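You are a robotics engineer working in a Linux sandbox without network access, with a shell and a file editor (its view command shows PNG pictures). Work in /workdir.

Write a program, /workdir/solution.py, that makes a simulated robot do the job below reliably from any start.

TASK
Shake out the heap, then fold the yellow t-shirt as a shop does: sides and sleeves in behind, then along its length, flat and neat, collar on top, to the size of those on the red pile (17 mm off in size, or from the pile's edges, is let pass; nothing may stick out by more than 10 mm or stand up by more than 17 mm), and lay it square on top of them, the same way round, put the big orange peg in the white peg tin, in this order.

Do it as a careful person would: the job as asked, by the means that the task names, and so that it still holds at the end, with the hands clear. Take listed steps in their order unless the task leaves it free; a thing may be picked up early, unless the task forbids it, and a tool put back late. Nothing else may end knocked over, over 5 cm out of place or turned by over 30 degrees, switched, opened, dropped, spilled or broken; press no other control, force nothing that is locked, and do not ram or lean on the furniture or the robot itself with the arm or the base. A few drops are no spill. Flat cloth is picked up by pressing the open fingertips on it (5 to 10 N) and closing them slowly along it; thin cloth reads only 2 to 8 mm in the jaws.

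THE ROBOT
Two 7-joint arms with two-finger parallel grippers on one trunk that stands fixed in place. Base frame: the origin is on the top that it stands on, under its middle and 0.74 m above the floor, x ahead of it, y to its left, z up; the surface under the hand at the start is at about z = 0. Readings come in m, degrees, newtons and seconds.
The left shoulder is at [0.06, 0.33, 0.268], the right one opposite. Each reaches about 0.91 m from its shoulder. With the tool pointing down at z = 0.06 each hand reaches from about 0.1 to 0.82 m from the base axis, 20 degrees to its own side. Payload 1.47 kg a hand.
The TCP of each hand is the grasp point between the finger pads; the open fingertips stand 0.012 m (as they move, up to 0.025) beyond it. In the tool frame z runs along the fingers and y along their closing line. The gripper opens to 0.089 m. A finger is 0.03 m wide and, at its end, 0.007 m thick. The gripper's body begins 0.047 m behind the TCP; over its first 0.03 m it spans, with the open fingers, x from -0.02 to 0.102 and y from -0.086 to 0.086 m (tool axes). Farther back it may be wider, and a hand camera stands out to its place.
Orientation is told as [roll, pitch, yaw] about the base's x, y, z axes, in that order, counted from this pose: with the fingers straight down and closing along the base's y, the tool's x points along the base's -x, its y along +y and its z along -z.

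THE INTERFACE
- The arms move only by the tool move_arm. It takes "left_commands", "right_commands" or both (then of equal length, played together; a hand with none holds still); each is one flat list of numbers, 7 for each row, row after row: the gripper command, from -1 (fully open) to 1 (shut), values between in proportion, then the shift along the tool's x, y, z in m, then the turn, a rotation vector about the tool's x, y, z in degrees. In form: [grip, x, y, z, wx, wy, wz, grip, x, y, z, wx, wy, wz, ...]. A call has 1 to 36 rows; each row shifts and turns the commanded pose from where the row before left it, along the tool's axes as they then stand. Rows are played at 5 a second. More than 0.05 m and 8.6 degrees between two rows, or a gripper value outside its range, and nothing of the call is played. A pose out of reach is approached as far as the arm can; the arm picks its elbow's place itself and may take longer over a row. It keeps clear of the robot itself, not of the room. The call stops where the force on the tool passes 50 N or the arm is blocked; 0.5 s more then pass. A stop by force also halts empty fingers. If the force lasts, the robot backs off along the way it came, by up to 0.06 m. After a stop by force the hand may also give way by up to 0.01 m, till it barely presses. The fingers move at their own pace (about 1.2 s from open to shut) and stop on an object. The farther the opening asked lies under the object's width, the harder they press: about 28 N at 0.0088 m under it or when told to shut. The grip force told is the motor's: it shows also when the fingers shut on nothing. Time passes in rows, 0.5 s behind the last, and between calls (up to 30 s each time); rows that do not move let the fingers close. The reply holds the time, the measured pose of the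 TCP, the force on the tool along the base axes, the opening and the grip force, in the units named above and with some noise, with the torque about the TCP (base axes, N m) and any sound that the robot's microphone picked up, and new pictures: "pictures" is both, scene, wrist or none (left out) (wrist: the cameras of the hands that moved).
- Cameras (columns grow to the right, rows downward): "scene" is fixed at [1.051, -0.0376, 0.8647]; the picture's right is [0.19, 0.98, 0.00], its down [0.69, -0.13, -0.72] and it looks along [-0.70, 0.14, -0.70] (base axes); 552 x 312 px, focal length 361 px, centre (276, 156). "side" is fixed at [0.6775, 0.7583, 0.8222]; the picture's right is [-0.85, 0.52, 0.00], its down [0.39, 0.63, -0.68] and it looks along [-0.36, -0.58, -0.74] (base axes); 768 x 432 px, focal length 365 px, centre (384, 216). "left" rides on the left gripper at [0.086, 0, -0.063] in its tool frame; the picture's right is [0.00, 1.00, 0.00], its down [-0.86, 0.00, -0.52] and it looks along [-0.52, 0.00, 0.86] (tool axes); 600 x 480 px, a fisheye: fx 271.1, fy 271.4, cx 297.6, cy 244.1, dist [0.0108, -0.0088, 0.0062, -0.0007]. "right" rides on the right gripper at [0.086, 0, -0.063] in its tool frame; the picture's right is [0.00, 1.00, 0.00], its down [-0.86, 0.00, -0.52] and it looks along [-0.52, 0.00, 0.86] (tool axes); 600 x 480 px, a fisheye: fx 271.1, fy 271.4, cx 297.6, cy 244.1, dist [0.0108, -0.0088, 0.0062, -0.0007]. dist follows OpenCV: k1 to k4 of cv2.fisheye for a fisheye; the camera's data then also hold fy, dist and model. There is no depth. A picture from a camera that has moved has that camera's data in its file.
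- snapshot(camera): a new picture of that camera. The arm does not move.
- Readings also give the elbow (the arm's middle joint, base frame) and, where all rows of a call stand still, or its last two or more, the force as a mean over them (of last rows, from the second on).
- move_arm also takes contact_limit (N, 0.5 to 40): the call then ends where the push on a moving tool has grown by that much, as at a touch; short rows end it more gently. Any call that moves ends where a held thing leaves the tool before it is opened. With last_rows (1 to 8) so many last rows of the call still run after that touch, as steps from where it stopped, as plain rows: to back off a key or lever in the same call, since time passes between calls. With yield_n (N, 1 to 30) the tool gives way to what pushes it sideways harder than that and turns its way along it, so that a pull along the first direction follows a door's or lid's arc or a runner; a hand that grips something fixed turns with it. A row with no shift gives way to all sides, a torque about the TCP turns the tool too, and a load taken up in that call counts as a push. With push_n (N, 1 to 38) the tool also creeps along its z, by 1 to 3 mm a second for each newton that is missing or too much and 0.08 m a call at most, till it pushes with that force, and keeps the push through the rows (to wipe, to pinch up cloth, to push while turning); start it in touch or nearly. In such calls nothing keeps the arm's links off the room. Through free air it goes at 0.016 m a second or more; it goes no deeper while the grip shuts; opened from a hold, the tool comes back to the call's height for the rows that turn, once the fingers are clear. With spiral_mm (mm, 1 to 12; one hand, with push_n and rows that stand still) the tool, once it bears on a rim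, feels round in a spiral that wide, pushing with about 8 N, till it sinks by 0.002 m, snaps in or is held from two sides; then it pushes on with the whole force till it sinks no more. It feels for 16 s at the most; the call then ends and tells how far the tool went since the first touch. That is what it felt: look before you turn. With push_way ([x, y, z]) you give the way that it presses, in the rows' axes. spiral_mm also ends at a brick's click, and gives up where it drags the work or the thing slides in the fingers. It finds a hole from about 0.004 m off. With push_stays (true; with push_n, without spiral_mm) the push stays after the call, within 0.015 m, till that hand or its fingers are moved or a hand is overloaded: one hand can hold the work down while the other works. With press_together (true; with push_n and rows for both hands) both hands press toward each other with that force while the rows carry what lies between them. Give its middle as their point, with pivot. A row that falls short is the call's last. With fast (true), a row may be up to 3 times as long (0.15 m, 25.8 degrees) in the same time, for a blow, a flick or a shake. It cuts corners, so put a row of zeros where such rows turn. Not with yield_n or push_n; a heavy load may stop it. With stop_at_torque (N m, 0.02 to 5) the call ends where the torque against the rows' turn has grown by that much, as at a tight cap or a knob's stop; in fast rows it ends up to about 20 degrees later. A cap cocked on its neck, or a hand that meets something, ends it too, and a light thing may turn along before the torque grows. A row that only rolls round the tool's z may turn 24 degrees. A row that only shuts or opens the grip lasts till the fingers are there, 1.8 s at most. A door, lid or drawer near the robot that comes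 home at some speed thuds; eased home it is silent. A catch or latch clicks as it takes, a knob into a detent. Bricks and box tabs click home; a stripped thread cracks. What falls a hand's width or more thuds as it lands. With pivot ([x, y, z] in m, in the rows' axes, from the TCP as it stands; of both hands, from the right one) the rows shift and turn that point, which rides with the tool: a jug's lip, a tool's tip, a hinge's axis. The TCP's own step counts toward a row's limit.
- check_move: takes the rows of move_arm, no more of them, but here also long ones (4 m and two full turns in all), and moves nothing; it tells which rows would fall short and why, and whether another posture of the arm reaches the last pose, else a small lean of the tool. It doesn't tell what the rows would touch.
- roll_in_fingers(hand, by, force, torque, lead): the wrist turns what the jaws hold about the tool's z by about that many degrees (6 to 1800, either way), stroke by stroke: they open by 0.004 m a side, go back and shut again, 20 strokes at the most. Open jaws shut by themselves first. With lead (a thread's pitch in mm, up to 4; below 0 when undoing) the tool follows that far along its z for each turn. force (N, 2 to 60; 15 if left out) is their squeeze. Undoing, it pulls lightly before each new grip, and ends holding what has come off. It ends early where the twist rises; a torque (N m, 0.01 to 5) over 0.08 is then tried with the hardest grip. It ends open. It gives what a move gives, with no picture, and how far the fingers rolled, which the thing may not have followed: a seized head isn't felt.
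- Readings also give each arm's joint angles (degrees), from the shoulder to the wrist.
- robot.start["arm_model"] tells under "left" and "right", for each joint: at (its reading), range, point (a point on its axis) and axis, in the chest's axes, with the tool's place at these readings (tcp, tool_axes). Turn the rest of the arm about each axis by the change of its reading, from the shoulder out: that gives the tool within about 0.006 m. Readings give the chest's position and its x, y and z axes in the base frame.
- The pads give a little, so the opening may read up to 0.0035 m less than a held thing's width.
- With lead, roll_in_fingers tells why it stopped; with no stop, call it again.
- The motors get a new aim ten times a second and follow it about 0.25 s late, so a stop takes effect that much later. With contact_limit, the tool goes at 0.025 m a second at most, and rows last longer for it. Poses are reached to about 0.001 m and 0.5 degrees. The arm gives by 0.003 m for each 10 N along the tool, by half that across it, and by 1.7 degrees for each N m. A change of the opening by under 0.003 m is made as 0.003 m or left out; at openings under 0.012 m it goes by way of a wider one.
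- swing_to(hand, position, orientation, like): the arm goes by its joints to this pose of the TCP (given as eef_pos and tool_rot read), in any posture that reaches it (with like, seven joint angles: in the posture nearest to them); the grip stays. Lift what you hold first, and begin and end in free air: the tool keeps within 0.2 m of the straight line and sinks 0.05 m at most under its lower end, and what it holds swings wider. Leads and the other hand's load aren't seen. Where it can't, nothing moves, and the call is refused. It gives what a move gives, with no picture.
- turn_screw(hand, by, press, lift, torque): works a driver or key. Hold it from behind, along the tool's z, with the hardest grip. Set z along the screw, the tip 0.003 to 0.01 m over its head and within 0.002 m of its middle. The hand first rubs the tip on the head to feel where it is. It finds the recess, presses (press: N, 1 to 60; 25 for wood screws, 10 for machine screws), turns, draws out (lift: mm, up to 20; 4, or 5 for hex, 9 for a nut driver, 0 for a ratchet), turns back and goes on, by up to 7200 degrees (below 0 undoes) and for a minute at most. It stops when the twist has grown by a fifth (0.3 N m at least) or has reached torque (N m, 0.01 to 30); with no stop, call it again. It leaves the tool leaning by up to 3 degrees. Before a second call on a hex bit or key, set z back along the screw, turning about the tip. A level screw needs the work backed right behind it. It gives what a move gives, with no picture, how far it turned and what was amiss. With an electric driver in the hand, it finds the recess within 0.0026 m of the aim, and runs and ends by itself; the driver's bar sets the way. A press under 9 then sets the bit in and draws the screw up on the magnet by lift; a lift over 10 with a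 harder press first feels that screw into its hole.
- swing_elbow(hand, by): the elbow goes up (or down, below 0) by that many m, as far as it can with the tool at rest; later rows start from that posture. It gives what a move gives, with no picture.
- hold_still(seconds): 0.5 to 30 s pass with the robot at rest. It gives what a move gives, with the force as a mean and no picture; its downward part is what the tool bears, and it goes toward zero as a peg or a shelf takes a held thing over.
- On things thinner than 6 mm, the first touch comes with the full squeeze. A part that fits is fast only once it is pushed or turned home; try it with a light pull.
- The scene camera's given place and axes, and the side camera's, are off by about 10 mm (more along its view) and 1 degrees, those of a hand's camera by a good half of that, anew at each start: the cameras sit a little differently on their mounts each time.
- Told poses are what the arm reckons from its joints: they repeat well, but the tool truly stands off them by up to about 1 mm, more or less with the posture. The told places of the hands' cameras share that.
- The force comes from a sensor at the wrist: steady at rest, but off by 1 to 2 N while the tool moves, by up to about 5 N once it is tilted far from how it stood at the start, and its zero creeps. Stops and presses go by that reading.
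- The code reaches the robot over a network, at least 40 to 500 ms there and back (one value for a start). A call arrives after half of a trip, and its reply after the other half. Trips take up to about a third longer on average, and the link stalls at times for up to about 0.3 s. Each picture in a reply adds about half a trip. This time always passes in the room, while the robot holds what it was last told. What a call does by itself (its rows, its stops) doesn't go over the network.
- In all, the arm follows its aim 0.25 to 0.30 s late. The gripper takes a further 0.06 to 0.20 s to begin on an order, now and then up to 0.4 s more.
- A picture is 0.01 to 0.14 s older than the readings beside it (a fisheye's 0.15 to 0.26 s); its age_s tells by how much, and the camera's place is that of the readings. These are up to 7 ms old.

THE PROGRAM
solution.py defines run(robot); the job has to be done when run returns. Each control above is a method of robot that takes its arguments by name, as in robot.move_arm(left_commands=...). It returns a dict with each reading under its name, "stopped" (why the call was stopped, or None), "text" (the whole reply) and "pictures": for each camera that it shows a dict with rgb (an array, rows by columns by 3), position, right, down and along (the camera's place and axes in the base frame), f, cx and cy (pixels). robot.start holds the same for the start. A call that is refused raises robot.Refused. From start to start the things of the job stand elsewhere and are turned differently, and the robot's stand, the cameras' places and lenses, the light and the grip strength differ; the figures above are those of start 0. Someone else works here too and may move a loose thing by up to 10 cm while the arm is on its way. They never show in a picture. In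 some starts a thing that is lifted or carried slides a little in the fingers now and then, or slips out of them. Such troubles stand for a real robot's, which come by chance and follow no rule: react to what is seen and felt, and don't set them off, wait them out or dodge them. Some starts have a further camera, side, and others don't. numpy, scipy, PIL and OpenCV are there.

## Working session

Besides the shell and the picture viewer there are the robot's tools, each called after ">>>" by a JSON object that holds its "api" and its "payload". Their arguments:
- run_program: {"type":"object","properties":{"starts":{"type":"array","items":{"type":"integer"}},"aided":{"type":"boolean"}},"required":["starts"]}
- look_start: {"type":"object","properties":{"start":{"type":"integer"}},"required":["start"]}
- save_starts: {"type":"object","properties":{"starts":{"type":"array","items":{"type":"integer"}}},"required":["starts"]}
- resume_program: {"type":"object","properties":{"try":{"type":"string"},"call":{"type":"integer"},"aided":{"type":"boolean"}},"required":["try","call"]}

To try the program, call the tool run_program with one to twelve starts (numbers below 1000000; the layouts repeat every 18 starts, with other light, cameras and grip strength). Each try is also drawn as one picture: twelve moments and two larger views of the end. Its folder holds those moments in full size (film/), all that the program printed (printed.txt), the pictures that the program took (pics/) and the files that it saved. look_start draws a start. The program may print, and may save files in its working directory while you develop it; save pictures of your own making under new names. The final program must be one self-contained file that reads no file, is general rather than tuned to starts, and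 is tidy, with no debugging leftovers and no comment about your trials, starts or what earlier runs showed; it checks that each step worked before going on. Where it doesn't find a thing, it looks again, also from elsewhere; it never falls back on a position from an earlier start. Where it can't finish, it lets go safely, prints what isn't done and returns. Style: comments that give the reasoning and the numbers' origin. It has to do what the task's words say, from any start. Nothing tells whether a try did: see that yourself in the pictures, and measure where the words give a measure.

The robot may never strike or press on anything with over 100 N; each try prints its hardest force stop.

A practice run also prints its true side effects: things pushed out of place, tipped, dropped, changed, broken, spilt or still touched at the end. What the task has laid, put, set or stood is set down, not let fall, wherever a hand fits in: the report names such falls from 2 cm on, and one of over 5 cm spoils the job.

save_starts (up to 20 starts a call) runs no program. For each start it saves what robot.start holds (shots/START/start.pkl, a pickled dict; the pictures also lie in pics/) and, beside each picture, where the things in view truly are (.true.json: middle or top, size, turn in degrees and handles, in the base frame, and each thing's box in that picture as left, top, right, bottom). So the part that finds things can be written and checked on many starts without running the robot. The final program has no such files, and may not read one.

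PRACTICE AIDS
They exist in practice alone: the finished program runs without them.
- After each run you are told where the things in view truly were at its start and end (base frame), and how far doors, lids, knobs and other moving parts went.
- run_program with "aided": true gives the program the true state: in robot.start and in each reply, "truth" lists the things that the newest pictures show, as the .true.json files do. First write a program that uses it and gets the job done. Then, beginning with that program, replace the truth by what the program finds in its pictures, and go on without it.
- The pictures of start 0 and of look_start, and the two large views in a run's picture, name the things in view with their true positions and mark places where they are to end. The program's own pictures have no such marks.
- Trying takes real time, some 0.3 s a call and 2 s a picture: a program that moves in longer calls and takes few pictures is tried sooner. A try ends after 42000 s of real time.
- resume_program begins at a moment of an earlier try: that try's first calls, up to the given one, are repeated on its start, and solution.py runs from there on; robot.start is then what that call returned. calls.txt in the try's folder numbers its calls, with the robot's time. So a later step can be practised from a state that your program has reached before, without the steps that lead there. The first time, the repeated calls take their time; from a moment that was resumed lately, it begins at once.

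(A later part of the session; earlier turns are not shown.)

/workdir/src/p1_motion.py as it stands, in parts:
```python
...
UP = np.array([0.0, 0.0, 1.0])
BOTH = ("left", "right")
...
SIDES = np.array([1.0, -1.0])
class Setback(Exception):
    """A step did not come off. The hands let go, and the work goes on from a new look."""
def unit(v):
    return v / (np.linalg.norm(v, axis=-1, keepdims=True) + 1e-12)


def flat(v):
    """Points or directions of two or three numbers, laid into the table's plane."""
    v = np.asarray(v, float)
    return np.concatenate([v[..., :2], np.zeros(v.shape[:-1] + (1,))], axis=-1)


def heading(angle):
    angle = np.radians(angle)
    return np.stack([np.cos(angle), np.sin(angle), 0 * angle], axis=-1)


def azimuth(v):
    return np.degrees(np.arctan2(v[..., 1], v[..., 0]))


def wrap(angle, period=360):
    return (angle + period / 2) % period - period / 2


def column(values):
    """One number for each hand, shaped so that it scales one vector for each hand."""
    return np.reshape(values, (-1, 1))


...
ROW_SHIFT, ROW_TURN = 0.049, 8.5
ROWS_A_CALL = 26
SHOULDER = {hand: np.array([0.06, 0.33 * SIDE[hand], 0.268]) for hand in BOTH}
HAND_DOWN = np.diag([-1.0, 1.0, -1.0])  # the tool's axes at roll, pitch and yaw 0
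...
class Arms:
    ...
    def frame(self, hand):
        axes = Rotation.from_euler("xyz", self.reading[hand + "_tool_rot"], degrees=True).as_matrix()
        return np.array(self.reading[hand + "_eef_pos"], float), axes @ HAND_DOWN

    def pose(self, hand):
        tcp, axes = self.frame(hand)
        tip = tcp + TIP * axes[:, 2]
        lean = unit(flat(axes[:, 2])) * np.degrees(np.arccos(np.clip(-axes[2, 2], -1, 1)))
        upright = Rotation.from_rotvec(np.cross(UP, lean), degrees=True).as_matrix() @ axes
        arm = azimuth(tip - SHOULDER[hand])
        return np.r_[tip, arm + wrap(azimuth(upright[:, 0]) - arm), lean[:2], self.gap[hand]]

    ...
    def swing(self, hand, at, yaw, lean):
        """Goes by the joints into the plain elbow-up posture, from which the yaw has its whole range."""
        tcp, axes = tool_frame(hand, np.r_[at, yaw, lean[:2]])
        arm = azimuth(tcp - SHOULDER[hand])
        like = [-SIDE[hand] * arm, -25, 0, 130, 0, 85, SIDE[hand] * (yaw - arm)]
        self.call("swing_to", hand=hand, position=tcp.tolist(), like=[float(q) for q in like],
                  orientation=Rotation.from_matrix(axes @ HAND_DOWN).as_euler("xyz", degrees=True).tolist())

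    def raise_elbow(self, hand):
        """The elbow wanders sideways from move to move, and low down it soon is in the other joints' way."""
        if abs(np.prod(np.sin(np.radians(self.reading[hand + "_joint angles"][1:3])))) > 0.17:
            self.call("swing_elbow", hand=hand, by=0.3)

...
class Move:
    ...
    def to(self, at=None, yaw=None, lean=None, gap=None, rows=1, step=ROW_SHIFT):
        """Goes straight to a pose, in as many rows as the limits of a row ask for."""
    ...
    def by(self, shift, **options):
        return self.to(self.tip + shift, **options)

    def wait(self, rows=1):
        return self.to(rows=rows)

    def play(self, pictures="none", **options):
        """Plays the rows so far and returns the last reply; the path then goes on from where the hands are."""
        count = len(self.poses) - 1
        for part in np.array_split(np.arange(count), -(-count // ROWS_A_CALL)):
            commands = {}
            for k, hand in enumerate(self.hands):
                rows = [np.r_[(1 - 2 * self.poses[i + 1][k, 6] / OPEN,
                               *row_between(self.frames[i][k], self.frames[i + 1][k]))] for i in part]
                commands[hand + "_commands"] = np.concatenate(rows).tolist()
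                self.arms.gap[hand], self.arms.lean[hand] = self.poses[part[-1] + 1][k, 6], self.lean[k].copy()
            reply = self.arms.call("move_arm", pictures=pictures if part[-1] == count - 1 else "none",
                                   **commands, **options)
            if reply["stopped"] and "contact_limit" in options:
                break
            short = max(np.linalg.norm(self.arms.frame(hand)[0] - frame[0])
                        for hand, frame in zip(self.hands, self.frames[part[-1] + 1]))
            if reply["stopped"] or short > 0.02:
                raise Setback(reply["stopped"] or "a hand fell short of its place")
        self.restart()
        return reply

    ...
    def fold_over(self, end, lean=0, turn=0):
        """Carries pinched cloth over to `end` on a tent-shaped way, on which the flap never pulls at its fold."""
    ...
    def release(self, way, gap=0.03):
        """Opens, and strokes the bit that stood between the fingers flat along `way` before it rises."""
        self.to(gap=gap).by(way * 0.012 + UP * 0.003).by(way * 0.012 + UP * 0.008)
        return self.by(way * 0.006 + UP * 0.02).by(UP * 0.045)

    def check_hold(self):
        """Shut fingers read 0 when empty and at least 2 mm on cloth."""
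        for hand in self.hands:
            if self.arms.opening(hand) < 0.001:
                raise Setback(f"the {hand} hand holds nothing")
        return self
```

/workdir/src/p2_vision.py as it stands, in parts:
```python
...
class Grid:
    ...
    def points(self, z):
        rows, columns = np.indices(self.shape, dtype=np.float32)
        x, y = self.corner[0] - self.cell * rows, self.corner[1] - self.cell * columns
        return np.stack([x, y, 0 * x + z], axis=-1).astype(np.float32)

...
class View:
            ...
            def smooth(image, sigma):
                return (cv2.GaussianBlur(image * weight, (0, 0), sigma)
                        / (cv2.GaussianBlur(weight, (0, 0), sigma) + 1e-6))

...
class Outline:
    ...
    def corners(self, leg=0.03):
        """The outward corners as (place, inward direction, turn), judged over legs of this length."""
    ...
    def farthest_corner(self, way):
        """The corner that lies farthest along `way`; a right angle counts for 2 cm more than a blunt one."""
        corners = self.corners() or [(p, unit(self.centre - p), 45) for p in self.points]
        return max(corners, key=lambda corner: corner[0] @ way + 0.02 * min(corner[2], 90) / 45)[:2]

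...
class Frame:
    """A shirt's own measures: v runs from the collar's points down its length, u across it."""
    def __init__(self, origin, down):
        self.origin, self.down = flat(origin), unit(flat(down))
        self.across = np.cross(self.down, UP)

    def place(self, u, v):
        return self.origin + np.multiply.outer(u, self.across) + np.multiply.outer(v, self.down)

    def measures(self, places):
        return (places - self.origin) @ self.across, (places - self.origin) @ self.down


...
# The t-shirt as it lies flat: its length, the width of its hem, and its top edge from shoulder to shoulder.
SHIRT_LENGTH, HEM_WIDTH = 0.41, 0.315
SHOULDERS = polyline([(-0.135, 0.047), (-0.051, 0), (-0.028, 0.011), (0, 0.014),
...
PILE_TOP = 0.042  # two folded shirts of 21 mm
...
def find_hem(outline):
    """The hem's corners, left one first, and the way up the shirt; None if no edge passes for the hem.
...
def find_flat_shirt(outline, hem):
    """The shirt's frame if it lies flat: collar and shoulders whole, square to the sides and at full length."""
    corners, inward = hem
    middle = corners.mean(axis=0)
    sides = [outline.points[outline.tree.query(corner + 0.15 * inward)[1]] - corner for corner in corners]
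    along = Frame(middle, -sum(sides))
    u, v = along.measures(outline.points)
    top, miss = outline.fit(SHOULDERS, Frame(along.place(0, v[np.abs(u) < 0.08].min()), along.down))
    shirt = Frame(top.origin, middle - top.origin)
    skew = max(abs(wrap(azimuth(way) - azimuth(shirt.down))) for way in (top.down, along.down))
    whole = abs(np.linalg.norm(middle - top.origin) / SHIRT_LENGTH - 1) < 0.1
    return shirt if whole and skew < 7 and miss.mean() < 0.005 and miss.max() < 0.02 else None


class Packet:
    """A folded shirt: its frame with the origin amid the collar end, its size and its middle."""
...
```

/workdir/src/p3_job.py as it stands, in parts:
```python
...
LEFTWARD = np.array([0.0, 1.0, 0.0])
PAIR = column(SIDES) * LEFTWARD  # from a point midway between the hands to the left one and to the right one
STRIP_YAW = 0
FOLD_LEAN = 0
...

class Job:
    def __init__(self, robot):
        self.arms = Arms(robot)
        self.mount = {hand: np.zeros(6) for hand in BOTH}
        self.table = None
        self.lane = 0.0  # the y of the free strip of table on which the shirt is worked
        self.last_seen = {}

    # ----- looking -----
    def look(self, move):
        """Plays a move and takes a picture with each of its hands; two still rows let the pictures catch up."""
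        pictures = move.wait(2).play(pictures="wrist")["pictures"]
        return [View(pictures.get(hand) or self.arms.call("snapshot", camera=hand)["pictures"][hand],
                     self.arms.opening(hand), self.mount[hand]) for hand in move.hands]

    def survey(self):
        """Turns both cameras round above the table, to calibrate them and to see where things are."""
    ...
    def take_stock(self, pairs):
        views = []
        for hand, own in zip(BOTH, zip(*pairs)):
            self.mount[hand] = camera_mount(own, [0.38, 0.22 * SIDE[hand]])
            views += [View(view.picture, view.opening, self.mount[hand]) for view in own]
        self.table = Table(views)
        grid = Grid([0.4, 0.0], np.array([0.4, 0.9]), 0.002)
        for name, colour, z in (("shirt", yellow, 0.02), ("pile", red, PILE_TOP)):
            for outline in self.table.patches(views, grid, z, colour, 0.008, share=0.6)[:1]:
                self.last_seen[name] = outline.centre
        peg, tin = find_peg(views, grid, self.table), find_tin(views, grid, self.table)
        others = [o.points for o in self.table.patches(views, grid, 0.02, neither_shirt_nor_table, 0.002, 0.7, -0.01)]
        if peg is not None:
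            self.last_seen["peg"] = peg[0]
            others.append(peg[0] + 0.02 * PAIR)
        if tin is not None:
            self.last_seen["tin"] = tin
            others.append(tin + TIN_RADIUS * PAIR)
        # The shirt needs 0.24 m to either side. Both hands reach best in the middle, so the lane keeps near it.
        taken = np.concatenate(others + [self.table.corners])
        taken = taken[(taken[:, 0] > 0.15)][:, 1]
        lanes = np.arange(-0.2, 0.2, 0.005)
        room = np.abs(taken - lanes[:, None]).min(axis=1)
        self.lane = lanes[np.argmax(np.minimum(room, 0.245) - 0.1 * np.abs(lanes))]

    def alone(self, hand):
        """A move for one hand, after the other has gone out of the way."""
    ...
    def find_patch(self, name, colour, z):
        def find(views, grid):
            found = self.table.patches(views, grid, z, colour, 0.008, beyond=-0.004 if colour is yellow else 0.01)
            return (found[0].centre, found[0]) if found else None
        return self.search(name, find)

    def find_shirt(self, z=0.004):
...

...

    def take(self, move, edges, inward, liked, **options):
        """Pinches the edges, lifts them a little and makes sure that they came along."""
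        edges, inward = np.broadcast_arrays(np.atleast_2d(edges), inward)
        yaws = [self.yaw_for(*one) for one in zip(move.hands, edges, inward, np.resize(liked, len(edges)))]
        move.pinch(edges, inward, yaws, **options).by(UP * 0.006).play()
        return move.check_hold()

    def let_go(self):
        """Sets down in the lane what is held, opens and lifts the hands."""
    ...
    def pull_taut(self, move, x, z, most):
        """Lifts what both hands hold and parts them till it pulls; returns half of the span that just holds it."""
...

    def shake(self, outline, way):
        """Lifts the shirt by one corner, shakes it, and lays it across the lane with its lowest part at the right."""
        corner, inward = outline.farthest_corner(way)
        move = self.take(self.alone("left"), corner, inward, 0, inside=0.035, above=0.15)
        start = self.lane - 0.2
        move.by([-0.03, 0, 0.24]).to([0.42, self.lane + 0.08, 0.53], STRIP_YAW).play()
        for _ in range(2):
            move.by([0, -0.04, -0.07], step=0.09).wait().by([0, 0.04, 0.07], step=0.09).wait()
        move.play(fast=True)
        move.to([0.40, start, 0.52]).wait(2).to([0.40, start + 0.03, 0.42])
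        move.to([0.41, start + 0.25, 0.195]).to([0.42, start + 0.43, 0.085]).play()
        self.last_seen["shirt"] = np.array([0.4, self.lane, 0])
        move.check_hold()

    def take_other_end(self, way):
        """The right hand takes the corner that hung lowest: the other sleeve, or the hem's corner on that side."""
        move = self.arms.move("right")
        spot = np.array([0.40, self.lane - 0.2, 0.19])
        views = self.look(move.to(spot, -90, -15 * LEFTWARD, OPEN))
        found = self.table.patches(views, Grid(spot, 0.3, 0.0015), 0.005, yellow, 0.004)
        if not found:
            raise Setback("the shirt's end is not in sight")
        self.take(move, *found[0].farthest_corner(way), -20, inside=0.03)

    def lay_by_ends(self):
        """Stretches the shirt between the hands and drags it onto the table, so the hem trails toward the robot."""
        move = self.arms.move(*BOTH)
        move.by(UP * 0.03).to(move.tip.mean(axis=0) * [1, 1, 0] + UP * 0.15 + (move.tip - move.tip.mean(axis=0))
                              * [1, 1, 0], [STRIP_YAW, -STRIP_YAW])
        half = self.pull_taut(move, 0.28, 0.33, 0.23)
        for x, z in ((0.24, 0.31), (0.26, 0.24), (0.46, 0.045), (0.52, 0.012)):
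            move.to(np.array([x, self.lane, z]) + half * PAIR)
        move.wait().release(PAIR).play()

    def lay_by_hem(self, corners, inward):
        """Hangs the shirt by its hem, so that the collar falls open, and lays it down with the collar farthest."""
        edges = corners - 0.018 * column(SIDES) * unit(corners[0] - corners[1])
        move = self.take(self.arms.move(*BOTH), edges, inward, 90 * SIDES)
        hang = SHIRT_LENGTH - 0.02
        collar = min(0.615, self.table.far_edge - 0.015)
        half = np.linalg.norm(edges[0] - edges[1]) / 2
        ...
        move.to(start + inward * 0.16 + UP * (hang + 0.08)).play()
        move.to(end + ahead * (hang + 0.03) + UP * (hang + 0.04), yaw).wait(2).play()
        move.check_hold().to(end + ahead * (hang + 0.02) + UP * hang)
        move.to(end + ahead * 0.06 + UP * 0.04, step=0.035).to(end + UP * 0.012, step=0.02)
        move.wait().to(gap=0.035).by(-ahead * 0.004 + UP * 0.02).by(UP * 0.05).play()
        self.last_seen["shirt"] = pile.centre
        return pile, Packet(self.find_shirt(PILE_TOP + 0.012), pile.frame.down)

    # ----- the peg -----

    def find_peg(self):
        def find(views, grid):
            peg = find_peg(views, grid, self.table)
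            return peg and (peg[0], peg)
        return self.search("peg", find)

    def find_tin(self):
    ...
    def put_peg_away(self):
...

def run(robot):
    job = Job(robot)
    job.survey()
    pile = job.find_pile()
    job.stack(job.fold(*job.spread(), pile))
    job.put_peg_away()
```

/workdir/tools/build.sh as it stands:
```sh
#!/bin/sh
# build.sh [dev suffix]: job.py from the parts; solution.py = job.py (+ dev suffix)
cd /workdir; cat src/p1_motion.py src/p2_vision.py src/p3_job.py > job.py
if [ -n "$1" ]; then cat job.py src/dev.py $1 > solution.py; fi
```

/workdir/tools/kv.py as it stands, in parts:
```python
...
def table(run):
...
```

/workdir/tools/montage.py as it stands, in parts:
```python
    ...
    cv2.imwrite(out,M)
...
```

```bash
cd /workdir
sed -n '/^FLAT/,$p' runs/014_start7/log.txt | grep -E '^#|^      [lr] |Y corners|PACKET|FLAT' | sed -E 's/corners.*own/own/; s/ q \[.*//' | cut -c1-190 | awk '/^#/{skip=($0~/views_of|search|alone/)} !skip||/PACKET/' | head -40; ls runs/014_start7/pics/*scene.png | tr '\n' ' ';  sed -n '/^FLAT/,$p' runs/014_start0/log.txt | tail -n 32 | head -12 | cut -c1-200; P=runs/014_start7/pics; python3 tools/montage.py view/a.png 3 0.9 $P/068_left.png $P/068_right.png $P/069_left.png $P/069_right.png $P/069_scene.png $P/07[3-9]_scene.png
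```

```text
FLAT [0.587 0.033 0.   ] -178.60907806056386
#42 move_ fold_side/take t=166.7 (+6.5) real 68 
      l [0.245 0.147 0.006] yaw 1 lean [ 0. -7.] F [0.5, 0.1, 1.1] o 0.0023
      r [0.492 0.2   0.005] yaw 1 lean [-0. -7.] F [0.0, 0.4, 1.5] o 0.0036
      Y own [[0.23, -0.076, 0.002], [0.208, 0.126, 0.007], [0.468, 0.187, 0.001], [0.428, -0.152, 0.002]] neck [0.573, 0.031, 0.003] top 0.035 open 0.75
#43 move_ fold/fold_side t=171.4 (+4.7) real 150 
      l [0.248 0.051 0.089] yaw 1 lean [ 0. -0.] F [0.2, 0.0, 0.3] o 0.0304
      r [0.496 0.024 0.089] yaw 1 lean [ 0. -0.] F [-0.4, 0.0, -0.3] o 0.0296
      Y own [[0.23, -0.076, 0.002], [0.215, 0.121, 0.016], [0.477, 0.073, 0.012], [0.428, -0.152, 0.001]] neck [0.574, 0.03, 0.002] top 0.036 open 0.62
#45 move_ fold_side/take t=182.1 (+6.5) real 57 
      l [ 0.472 -0.135  0.005] yaw 1 lean [-0.  7.] F [-0.1, -0.1, 0.6] o 0.0023
      r [ 0.219 -0.103  0.007] yaw 2 lean [0. 8.] F [1.1, 0.4, 4.8] o 0.0036
      Y own [[0.234, -0.077, 0.001], [0.215, 0.121, 0.016], [0.477, 0.073, 0.012], [0.432, -0.148, 0.012]] neck [0.574, 0.03, 0.002] top 0.036 open 0.61
#46 move_ fold/fold_side t=186.3 (+4.2) real 89 
      l [0.467 0.033 0.088] yaw 1 lean [0. 0.] F [-0.1, 0.2, 0.1] o 0.0304
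      r [0.215 0.003 0.086] yaw 1 lean [-0. -0.] F [-0.3, -0.1, 0.2] o 0.0304
      Y own [[0.219, -0.035, 0.01], [0.217, 0.129, 0.016], [0.48, 0.077, 0.013], [0.427, 0.011, 0.018]] neck [0.574, 0.03, 0.002] top 0.039 open 0.48
#49 move_ fold_length/take t=197.1 (+4.6) real 60 
      l [0.55  0.104 0.008] yaw 92 lean [-10.  -0.] F [-0.4, 0.4, 1.4] o 0.0036
      r [ 0.545 -0.039  0.008] yaw -89 lean [-10.  -0.] F [-1.3, 0.2, 2.9] o 0.004
      Y own [[0.22, -0.035, 0.01], [0.218, 0.13, 0.016], [0.483, 0.078, 0.013], [0.432, 0.012, 0.02]] neck [0.548, 0.03, 0.025] top 0.039 open 0.45
#50 move_ fold/fold_length t=203.7 (+6.6) real 121 
      l [0.243 0.097 0.09 ] yaw 92 lean [0. 0.] F [0.2, 0.0, 0.0] o 0.0397
      r [ 0.255 -0.047  0.09 ] yaw -88 lean [0. 0.] F [-0.1, 0.6, 0.2] o 0.0397
      Y own [[0.247, -0.045, 0.009], [0.254, 0.13, 0.015], [0.35, 0.061, 0.018], [0.376, -0.011, 0.005]] neck [0.239, 0.019, 0.016] top 0.05 open 0.25
   PACKET [0.323 0.028] collar az 174.3  0.194 x 0.201 out 0.004
   PACKET [0.291 0.522] collar az 8.8  0.175 x 0.214 out 0.001
#57 move_ stack/take t=223.1 (+4.5) real 12 
      l [0.4   0.162 0.189] yaw -47 lean [-0.  8.] F [0.3, 0.3, 0.2] o 0.0888
      Y own [[0.247, -0.045, 0.008], [0.254, 0.13, 0.015], [0.35, 0.061, 0.018], [0.376, -0.011, 0.005]] neck [0.239, 0.019, 0.017] top 0.05 open 0.25
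#58 move_ stack/take t=227.9 (+4.8) real 50 
      l [0.405 0.07  0.008] yaw -95 lean [-13.   1.] F [1.6, -0.1, 5.8] o 0.0057
      Y own [[0.247, -0.045, 0.01], [0.256, 0.133, 0.015], [0.351, 0.062, 0.017], [0.375, -0.01, 0.005]] neck [0.241, 0.025, 0.019] top 0.049 open 0.24
#59 move_ rest/stack t=232.3 (+4.4) real 100 
      l [0.391 0.411 0.021] yaw -51 lean [-0.  0.] F [0.0, -0.3, 0.3] o 0.0053
      Y own [[0.345, 0.221, 0.008], [0.239, 0.363, 0.015], [0.357, 0.368, 0.018], [0.419, 0.331, 0.005]] neck [0.296, 0.268, 0.018] top 0.049 open 0.24
#60 move_ rest/stack t=236.6 (+4.3) real 98 
      l [0.531 0.834 0.097] yaw -51 lean [-0.  0.] F [0.2, 0.1, -0.7] o 0.0053
      Y own [[0.554, 0.88, -0.172], [0.548, 0.926, -0.085], [0.543, 0.848, 0.032], [0.55, 0.803, -0.043]] neck [0.508, 0.852, -0.074] top 0.112 open 0.11
#61 move_ rest/stack t=242.1 (+5.5) real 142 
runs/014_start7/pics/000_scene.png runs/014_start7/pics/062_scene.png runs/014_start7/pics/063_scene.png runs/014_start7/pics/065_scene.png runs/014_start7/pics/066_scene.png runs/014_start7/pics/069_scene.png runs/014_start7/pics/070_scene.png runs/014_start7/pics/072_scene.png runs/014_start7/pics/077_scene.png runs/014_start7/pics/078_scene.png runs/014_start7/pics/079_scene.png runs/014_start7/pics/080_scene.png runs/014_start7/pics/081_scene.png runs/014_start7/pics/082_scene.png       Y corners [[0.212, -0.084, 0.008], [0.609, -0.034, 0.009], [0.591, 0.142, 0.007], [0.182, 0.074, 0.012]] own [[0.193, -0.022, 0.012], [0.224, 0.065, 0.021], [0.51, 0.127, 0.017], [0.511, 0.054, 
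#40 move_ search/views_of t=154.7 (+4.0) real 14 
      l [0.41  0.095 0.26 ] yaw 90 lean [-0.  0.] F [-0.4, 0.1, -0.1] o 0.0889 q [68, -13, -31, 119, -7, 72, 129]
      r [ 0.408 -0.124  0.26 ] yaw -90 lean [0. 0.] F [0.5, 0.5, -0.4] o 0.0884 q [51, -15, -18, 122, -5, 72, 125]
      Y corners [[0.212, -0.084, 0.008], [0.609, -0.034, 0.009], [0.591, 0.142, 0.007], [0.182, 0.074, 0.012]] own [[0.193, -0.022, 0.012], [0.224, 0.065, 0.021], [0.51, 0.127, 0.017], [0.511, 0.054, 
   KEEP 8 ['fold'] (array([0.402, 0.03 ]), np.float64(0.0775))
#41 move_ fold_length/take t=158.3 (+3.6) real 37 stopped in row 13 (left hand): the force on the tool passed its limit at 50 N (the readings are from after the stop); the commanded pose is now the me
      l [0.188 0.065 0.003] yaw 94 lean [9. 1.] F [0.3, 0.5, 4.5] o 0.0141 q [28, -10, 43, 167, -8, 18, 173]
      r [ 0.207 -0.052  0.005] yaw -83 lean [10.  1.] F [2.0, 0.4, 4.3] o 0.0033 q [48, -5, 15, 165, -26, 16, 172]
      > stops so far: 1, the hardest at 50 N
      > stopped in row 13 (left hand): the force on the tool passed its limit at 50 N (the readings are from after the stop); the commanded pose is now the measured one
      Y corners [[0.211, -0.085, 0.007], [0.607, -0.034, 0.009], [0.588, 0.141, 0.007], [0.182, 0.072, 0.007]] own [[0.193, -0.022, 0.021], [0.213, 0.062, 0.016], [0.508, 0.125, 0.016], [0.508, 0.053,[ WARN:0@0.016] global loadsave.cpp:275 findDecoder imread_('runs/014_start7/pics/068_left.png'): can't open/read file: check file path/integrity
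[ WARN:0@0.016] global loadsave.cpp:275 findDecoder imread_('runs/014_start7/pics/068_right.png'): can't open/read file: check file path/integrity
Traceback (most recent call last):
  File "/workdir/tools/montage.py", line 16, in <module>
    montage(sys.argv[4:],sys.argv[1],int(sys.argv[2]),float(sys.argv[3]))
    ~~~~~~~^^^^^^^^^^^^^^^^^^^^^^^^^^^^^^^^^^^^^^^^^^^^^^^^^^^^^^^^^^^^^^
  File "/workdir/tools/montage.py", line 4, in montage
    h=max(i.shape[0] for i in ims); w=max(i.shape[1] for i in ims)
  File "/workdir/tools/montage.py", line 4, in <genexpr>
    h=max(i.shape[0] for i in ims); w=max(i.shape[1] for i in ims)
          ^^^^^^^
AttributeError: 'NoneType' object has no attribute 'shape'
```

View /workdir/view/a.png

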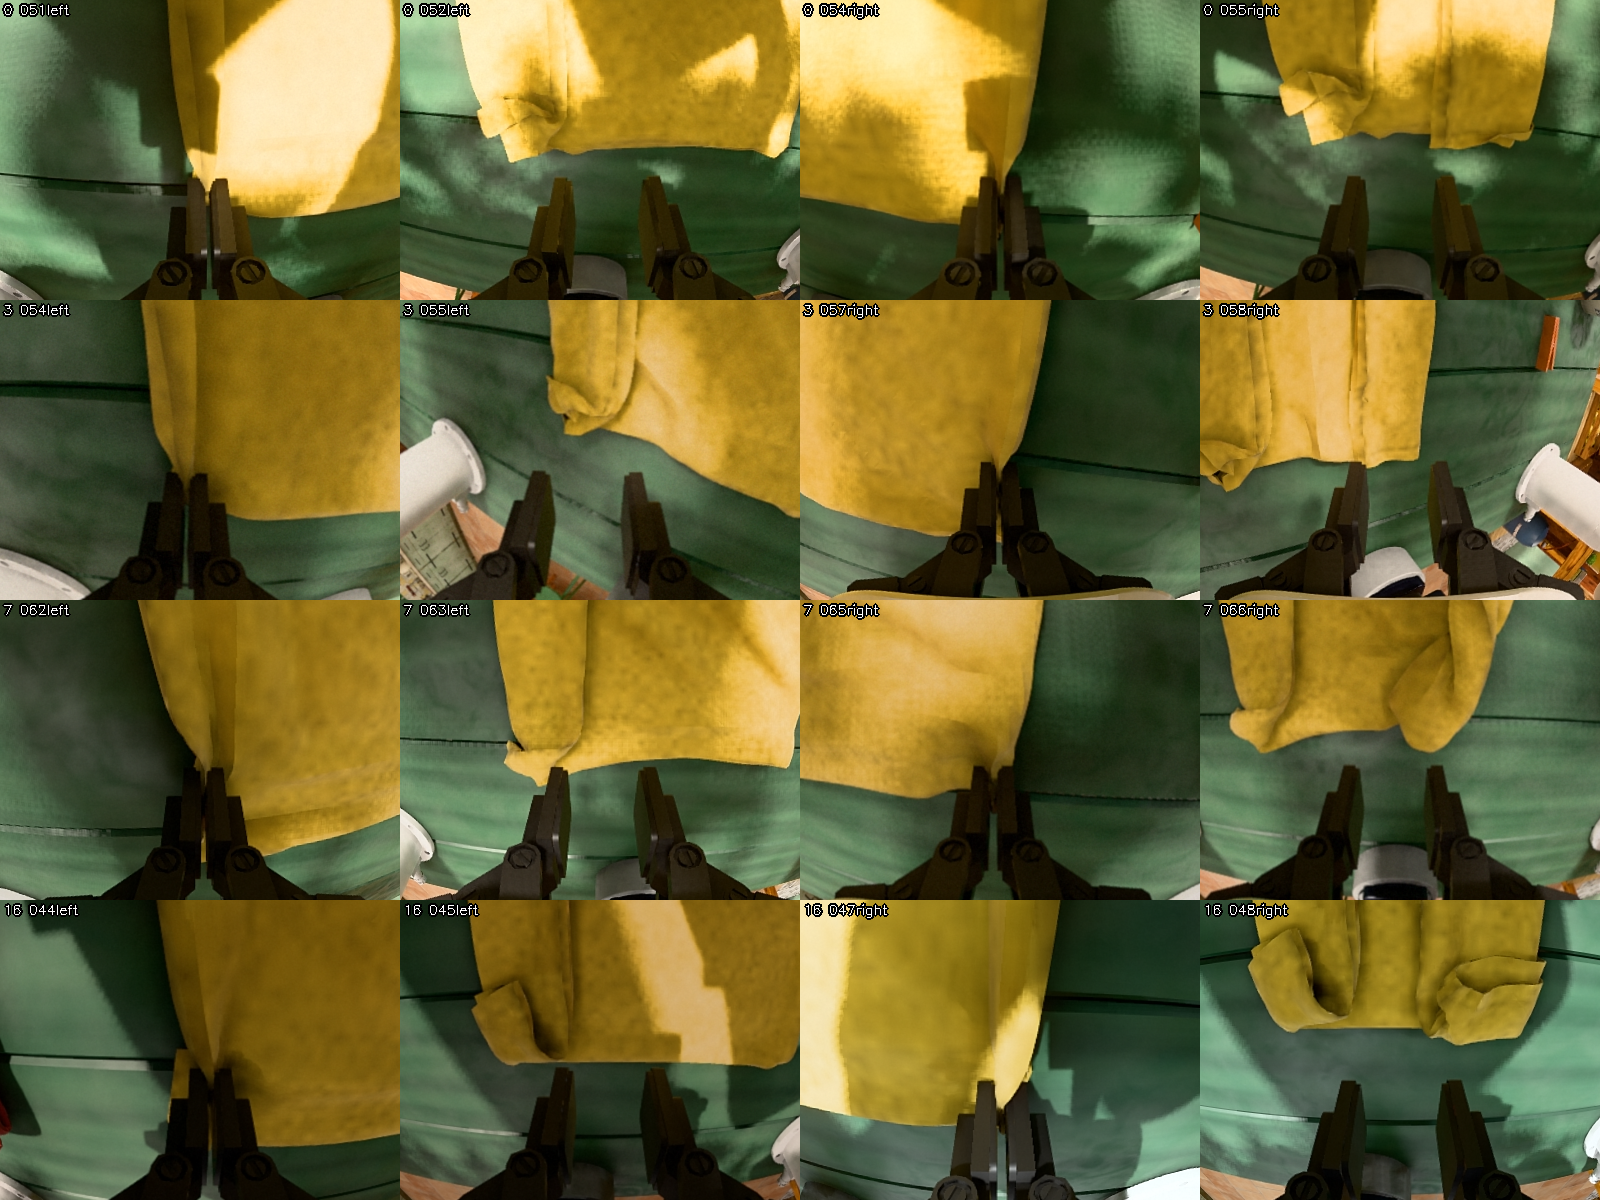

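```bash
cd /workdir && mkdir -p old && cp -r src old/src_014 && python3 - <<'E'
p='src/p1_motion.py'; s=open(p).read()
s=s.replace("ROWS_A_CALL = 26\n","ROWS_A_CALL = 14\n")
s=s.replace('''    def play(self, pictures="none", **options):''','''    def play(self, pictures="none", rows_a_call=ROWS_A_CALL, **options):''')
s=s.replace("-(-count // ROWS_A_CALL)","-(-count // rows_a_call)")
open(p,'w').write(s)
p='src/p2_vision.py'; s=open(p).read()
s=s.replace("self.across = np.cross(self.down, UP)","self.across = np.cross(UP, self.down)")
s=s.replace("SHIRT_LENGTH, HEM_WIDTH = 0.41, 0.315","SHIRT_LENGTH, HEM_WIDTH = 0.42, 0.318")
s=s.replace("/ SHIRT_LENGTH - 1) < 0.1","/ SHIRT_LENGTH - 1) < 0.12")
open(p,'w').write(s)
p='src/p3_job.py'; s=open(p).read()
a=s.index("STRIP_YAW = 0"); b=s.index("class Job:")
s=s[:a]+'''FOLD_LEAN = 30
END_LEAN = 15
SLEEVES = "one"
SLEEVE_DRAG = 0.10
HEM_PINCH = 0.045
COLLAR_PINCH = (0.064, 0.03)
CARRY = ("left",)
CARRY_INSIDE = 0.028
CARRY_LEAN = 0
ROUNDS = 16


'''+s[b:]
s=s.replace('''        self.lane = lanes[np.argmax(np.minimum(room, 0.245) - 0.1 * np.abs(lanes))]
''','''        self.lane = lanes[np.argmax(np.minimum(room, 0.245) - 0.1 * np.abs(lanes))]
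        self.roomy_side = -np.sign(min(taken - self.lane, key=abs))
''')
s=s.replace("        self.last_seen = {}\n","        self.roomy_side = 1\n        self.last_seen = {}\n")
s=s.replace('''    def take(self, move, edges, inward, liked, **options):''','''    def take(self, move, edges, inward, liked, rows_a_call=ROWS_A_CALL, **options):''')
s=s.replace(".by(UP * 0.006).play()",".by(UP * 0.006).play(rows_a_call=rows_a_call)")
s=s.replace("move.wait(2).play(pictures=\"wrist\")","move.wait(2).play(pictures=\"wrist\", rows_a_call=30)")
a=s.index("    def shake(self"); b=s.index("    # ----- the peg")
s=s[:a]+'''    def shake(self, outline, way):
        """Lifts the shirt by one corner, shakes it, and lays it across the lane with its lowest part at the left."""
        corner, inward = outline.farthest_corner(way)
        move = self.take(self.alone("left"), corner, inward, 0, rows_a_call=7, inside=0.035, above=0.15)
        start = self.lane + 0.2
        move.by([-0.03, 0, 0.24]).to([0.42, self.lane + 0.08, 0.53], 0).play(rows_a_call=5)
        for _ in range(2):
            move.by([0, -0.04, -0.07], step=0.09).wait().by([0, 0.04, 0.07], step=0.09).wait().play(fast=True)
        move.check_hold().to([0.41, start, 0.52]).wait(2).to([0.41, start - 0.03, 0.42])
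        move.to([0.40, start - 0.25, 0.195]).to([0.39, start - 0.41, 0.012])
        move.release(-LEFTWARD).play(rows_a_call=8)
        self.last_seen["shirt"] = np.array([0.4, self.lane, 0])

    def lay_by_ends(self, outline, left, right):
        """Stretches the shirt between two corners and drags it onto the table, so the rest trails behind them."""
        ends = [outline.farthest_corner(heading(angle)) for angle in (left, right)]
        move = self.take(self.arms.move(*BOTH), *map(np.array, zip(*ends)), 0, inside=0.03)
        move.by(UP * 0.03).to(flat(move.tip) + UP * 0.15, 0)
        half = self.pull_taut(move, 0.48, 0.34, 0.23)
        far = min(0.64, self.table.far_edge + 0.01)
        # The lowest edge hangs 0.31 m down. It has to land while it travels, or it rolls under.
        for x, z in ((far, 0.335), (far - 0.07, 0.28), (0.33, 0.07), (0.27, 0.025)):
            move.to(np.array([x, self.lane, z]) + half * PAIR)
        move.wait().release(PAIR).play()
        self.last_seen["shirt"] = np.array([0.4, self.lane, 0])

    def lay_by_hem(self, corners, inward):
        """Hangs the shirt by its hem, so that the collar falls open, and lays it down with the collar nearest."""
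        edges = corners - 0.018 * column(SIDES) * unit(corners[0] - corners[1])
        move = self.take(self.arms.move(*BOTH), edges, inward, 90 * SIDES)
        hang = SHIRT_LENGTH - 0.02
        collar = min(0.625, self.table.far_edge - 0.012) - SHIRT_LENGTH
        half = np.linalg.norm(edges[0] - edges[1]) / 2
        move.to(np.array([0.40, self.lane, 0.19]) + half * PAIR, 90 * SIDES)
        half = self.pull_taut(move, 0.28, hang + 0.04, HEM_WIDTH / 2 - 0.005)
        # Touching down 3 cm too near has the whole shirt dragged by that much, which draws it smooth.
        move.to(np.array([collar - 0.035, self.lane, hang + 0.04]) + half * PAIR).wait(2)
        for x, z in ((collar - 0.025, hang), (collar + hang - 0.075, 0.04)):
            move.to(np.array([x, self.lane, z]) + half * PAIR)
        move.to(np.array([collar + hang, self.lane, 0.006]) + half * PAIR, step=0.03)
        move.wait().release(heading(0)).play()
        self.last_seen["shirt"] = np.array([collar + 0.2, self.lane, 0])

    def spread(self):
        """Shakes the shirt out till it lies flat on its front, collar nearest; returns its frame and outline."""
        by_hem = shakes = 0
        lays = 2
        for _ in range(ROUNDS):
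            try:
                outline = self.find_shirt()
                hem = lays and find_hem(outline)
                shirt = hem and find_flat_shirt(outline, hem)
                if shirt and by_hem:
                    return shirt, outline
                if hem and by_hem < 3:
                    by_hem += 1
                    self.lay_by_hem(*hem)
                elif lays == 0:
                    lays = 1
                    self.lay_by_ends(outline, 75 if shakes % 2 else 105, -90)
                elif lays == 1 and np.ptp(outline.points[:, 0]) > 0.21:
                    # It lies spread between a sleeve and the hem; the other sleeve is the far corner at the left.
                    lays = 2
                    self.lay_by_ends(outline, 40, -110)
                else:
                    self.shake(outline, heading(-110 if abs(outline.centre[1] - self.lane) < 0.2 else -72))
                    by_hem, lays, shakes = 0, 0, shakes + 1
            except Setback as setback:
                print(f"Trying again, since {setback}.")
                self.let_go()
        raise Setback("the shirt would not lie flat")

    def find_flat(self):
        outline = self.find_shirt()
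        hem = find_hem(outline)
        shirt = hem and find_flat_shirt(outline, hem)
        if not shirt:
            raise Setback("the shirt no longer lies flat")
        return shirt, outline

    def sleeve(self, shirt, outline, side):
        u, v = shirt.measures(outline.points)
        return outline.points[np.argmax(np.where((v > 0.09) & (v < 0.17), side * u - 0.2 * v, -1))]

    def seam(self, shirt, outline, side, at):
        u, v = shirt.measures(outline.points)
        return shirt.place(side * np.max(side * u[np.abs(v - at) < 0.008]), at)

    def take_side(self, shirt, outline, side, at):
        """The hand of that side takes the sleeve; the other one reaches past it to the side seam."""
        edges = np.array([self.sleeve(shirt, outline, side), self.seam(shirt, outline, side, at)])[::side]
        ready = edges + UP * 0.14
        ready[int(side > 0), 1] = self.lane - side * 0.08
        return self.take(self.arms.move(*BOTH).to(ready, 0, 0 * UP), edges, -side * shirt.across, 0, thickness=0.0025)

    def free_sleeves(self, shirt, outline):
        """Drags the shirt to one side and back: the sleeve that trails rolls out from under itself."""
        for side in (int(self.roomy_side), -int(self.roomy_side)):
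            outward = side * LEFTWARD
            if SLEEVES == "two":
                move = self.take_side(shirt, outline, side, 0.35)
            else:
                move = self.take(self.alone(BOTH[side < 0]), self.sleeve(shirt, outline, side), -outward, 0,
                                 thickness=0.0025)
            move.by(outward * SLEEVE_DRAG + UP * 0.004, step=0.02).release(outward).play()
            self.last_seen["shirt"] = outline.centre + outward * SLEEVE_DRAG * 0.8
            shirt, outline = self.find_flat()
        return shirt, outline

    # ----- folding -----

    def fold_side(self, shirt, outline, side, line):
        """Folds one side and its sleeve onto the back, so that the fold's outer edge comes to lie at u = line."""
        u, v = shirt.measures(outline.points)
        move = self.take_side(shirt, outline, side, np.max(v[np.abs(side * u - 0.12) < 0.01]) - HEM_PINCH)
        # The bend takes up 8 mm more cloth than a sharp crease would.
        u, v = shirt.measures(move.tip)
        line = line - side * 0.03 * (v - 0.11)
        move.fold_over(shirt.place(2 * line + side * 0.008 - u, v) + UP * 0.012, FOLD_LEAN)
        move.release(-side * shirt.across).play()

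    def fold_sides(self, shirt, outline, width):
        self.fold_side(shirt, outline, 1, width / 2)
        outline = self.find_shirt(0.006)
        u, v = shirt.measures(outline.points)
        first = np.median(u[(u > 0) & (v > 0.06) & (v < 0.2)])
        self.fold_side(shirt, outline, -1, first - width)
        outline = self.find_shirt(0.006)
        u, v = shirt.measures(outline.points)
        body = (v > 0.06) & (v < 0.34)
        slope, middle = np.mean([np.polyfit(v[body & (side * u > 0)], u[body & (side * u > 0)], 1) for side in SIDES], axis=0)
        return Frame(shirt.place(middle, v.min()), shirt.down + slope * shirt.across), outline

    def take_shoulders(self, strip, outline):
        u, v = strip.measures(outline.points)
        across = COLLAR_PINCH[0] * SIDES
        edges = strip.place(across, np.array([np.min(v[np.abs(u - a) < 0.005]) for a in across]))
        return self.take(self.arms.move(*BOTH), edges, strip.down, 90 * SIDES, inside=COLLAR_PINCH[1], thickness=0.004)

    def fold_length(self, strip, outline, length):
        """Folds the collar end over onto the hem end, which turns the collar's face up."""
        move = self.take_shoulders(strip, outline)
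        u, v = strip.measures(move.tip)
        move.fold_over(strip.place(u, 2 * length + 0.025 - v) + UP * 0.016, END_LEAN)
        move.release(strip.down, 0.035).play()
        self.last_seen["shirt"] = strip.place(0, 1.5 * length)
        return Packet(self.find_shirt(0.012), -strip.down)

    # ----- stacking -----

    def find_pile(self):
        return Packet(self.find_patch("pile", red, PILE_TOP - 0.005))

    def stack(self, packet, pile):
        """Hangs the packet by its fold and lays it on the pile, collar first."""
        move = self.arms.move(*BOTH) if len(CARRY) == 2 else self.alone("left")
        across = -0.064 * SIDES if len(CARRY) == 2 else np.zeros(1)
        edges = packet.frame.place(across, np.full(len(across), packet.length))
        self.take(move, edges, -packet.frame.down, 90 * SIDES, inside=CARRY_INSIDE, thickness=0.008)
        u, v = packet.frame.measures(move.tip)
        hang, start = v.mean(), flat(move.tip)
        for back, z in ((0.03, 0.06), (0.13, hang - 0.02), (0.14, hang + PILE_TOP + 0.04)):
            move.to(start - packet.frame.down * back + UP * z, lean=0 * UP)
        collar = pile.frame.place(u, 0 * u + (pile.length - packet.length) / 2) + UP * PILE_TOP
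        down = pile.frame.down
        move.to(collar - down * 0.025 + UP * (hang + 0.04), move.yaw + wrap(azimuth(down) - azimuth(packet.frame.down)))
        move.wait(2).play()
        move.check_hold().to(collar - down * 0.02 + UP * hang).to(collar + down * (hang - 0.07) + UP * 0.05, lean=-down * CARRY_LEAN / 2, step=0.03)
        move.to(collar + down * hang + UP * 0.014, lean=-down * CARRY_LEAN, step=0.02)
        move.wait().release(down, 0.035).play()
        self.last_seen["shirt"] = pile.centre
        return Packet(self.find_shirt(PILE_TOP + 0.012), down)

    def double_back(self, strip, outline, pile, length):
        move = self.take_shoulders(strip, outline)
        u, v = strip.measures(move.tip)
        hang, start, upper = SHIRT_LENGTH - v.mean(), flat(move.tip), length - v.mean()
        for back, z in ((0.03, 0.06), (0.28, hang - 0.06), (0.30, hang + PILE_TOP + 0.04)):
            move.to(start + strip.down * back + UP * z, lean=0 * UP)
        down, lower = pile.frame.down, hang - upper - 0.02
        fold = pile.frame.place(-u, 0 * u + (pile.length + length) / 2) + UP * PILE_TOP
        move.to(fold - down * (lower + 0.005) + UP * (hang + 0.04), move.yaw + wrap(azimuth(-down) - azimuth(strip.down)))
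        move.wait(2).play()
        move.check_hold().to(fold - down * lower + UP * hang).to(fold + down * 0.005 + UP * (upper + 0.01), step=0.03).play()
        move.to(fold - down * upper * 0.45 + UP * upper * 0.6, step=0.03).to(fold - down * (upper - 0.04) + UP * 0.05, step=0.03)
        move.to(fold - down * upper + UP * 0.016, lean=down * END_LEAN, step=0.02).release(-down, 0.035).play()
        self.last_seen["shirt"] = pile.centre
        return Packet(self.find_shirt(PILE_TOP + 0.012), down)

'''+s[b:]
s=s[:s.index("def run(robot):")]+'''def run(robot):
    job = Job(robot)
    job.survey()
    job.put_peg_away()
'''
open(p,'w').write(s)
E
cat > exp/e016.py <<'E'
def main(robot):
    j = Job(robot); a = j.arms
    for k in (1, 0): a.swing(BOTH[k], np.array([0.36, 0.2 * SIDES[k], 0.275]), 90 * SIDES[k], 0 * UP)
    def attempt(tag, pts, yaw=90 * SIDES):
        for h in BOTH: a.raise_elbow(h)
        m = a.move(*BOTH)
        try:
            for p in pts: m.to(p, yaw, 0 * UP, 0).play(rows_a_call=30)
            print(tag, 'ok', np.round([a.pose(h)[4:6] for h in BOTH]).tolist(), file=sys.stderr)
        except Setback as e: print(tag, 'FAIL', np.round(p.mean(axis=0), 2), str(e)[:50], np.round([a.pose(h)[:3] for h in BOTH], 2).tolist(), file=sys.stderr)
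        m = a.move(*BOTH)
        try: m.by([0.08, 0, 0.03]).to(np.array([0.38, 0, 0.3]) + 0.15 * PAIR, 90 * SIDES).play(rows_a_call=30)
        except Setback as e:
            for k in (0, 1): a.swing(BOTH[k], np.array([0.36, 0.2 * SIDES[k], 0.275]), 90 * SIDES[k], 0 * UP)
    if START == 6:
        for lane, x in ((0, .17), (.095, .115), (.13, .17), (-.16, .17), (.08, .16)):
            attempt('hem %.2f %.2f' % (lane, x), [np.array([xx, lane, z]) + 0.15 * PAIR for xx, z in ((.28, .44), (x, .44), (x + .01, .4), (x + .2, .21))])
    if START == 3:
        for lane in (0, .1, .13, -.16): attempt('ends %.2f' % lane, [np.array([xx, lane, z]) + 0.21 * PAIR for xx, z in ((.64, .335), (.33, .1), (.27, .06))], 0)
        for lane, x in ((.095, .17), (.13, .22), (-.16, .22)): attempt('collar %.2f' % lane, [np.array([xx, lane, z]) + 0.064 * PAIR for xx, z in ((x + .03, .15), (x, .06), (x, .01))])
    if START in (17, 24):
        P = [(.35, .328, -16), (.345, .264, -4), (.317, .299, 1), (.32, .402, -5)] if START == 17 else [(.294, .398, 13), (.294, .375, 6), (.301, .196, 13), (.291, .216, -12)]
        for x, y, az in P:
            d = heading(az); c = np.array([x, y, 0]); pr = column(SIDES) * np.cross(UP, d) * 0.064
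            attempt('lay %s' % [x, y], [c + d * s + UP * z + pr for s, z in ((.135, .29), (-.02, .095), (-.09, .06), (-.12, .09))], 90 * SIDES + az)
E
tools/build.sh exp/e016.py; python3 -c "import ast;ast.parse(open('solution.py').read())"
```

```text
(no output)
```

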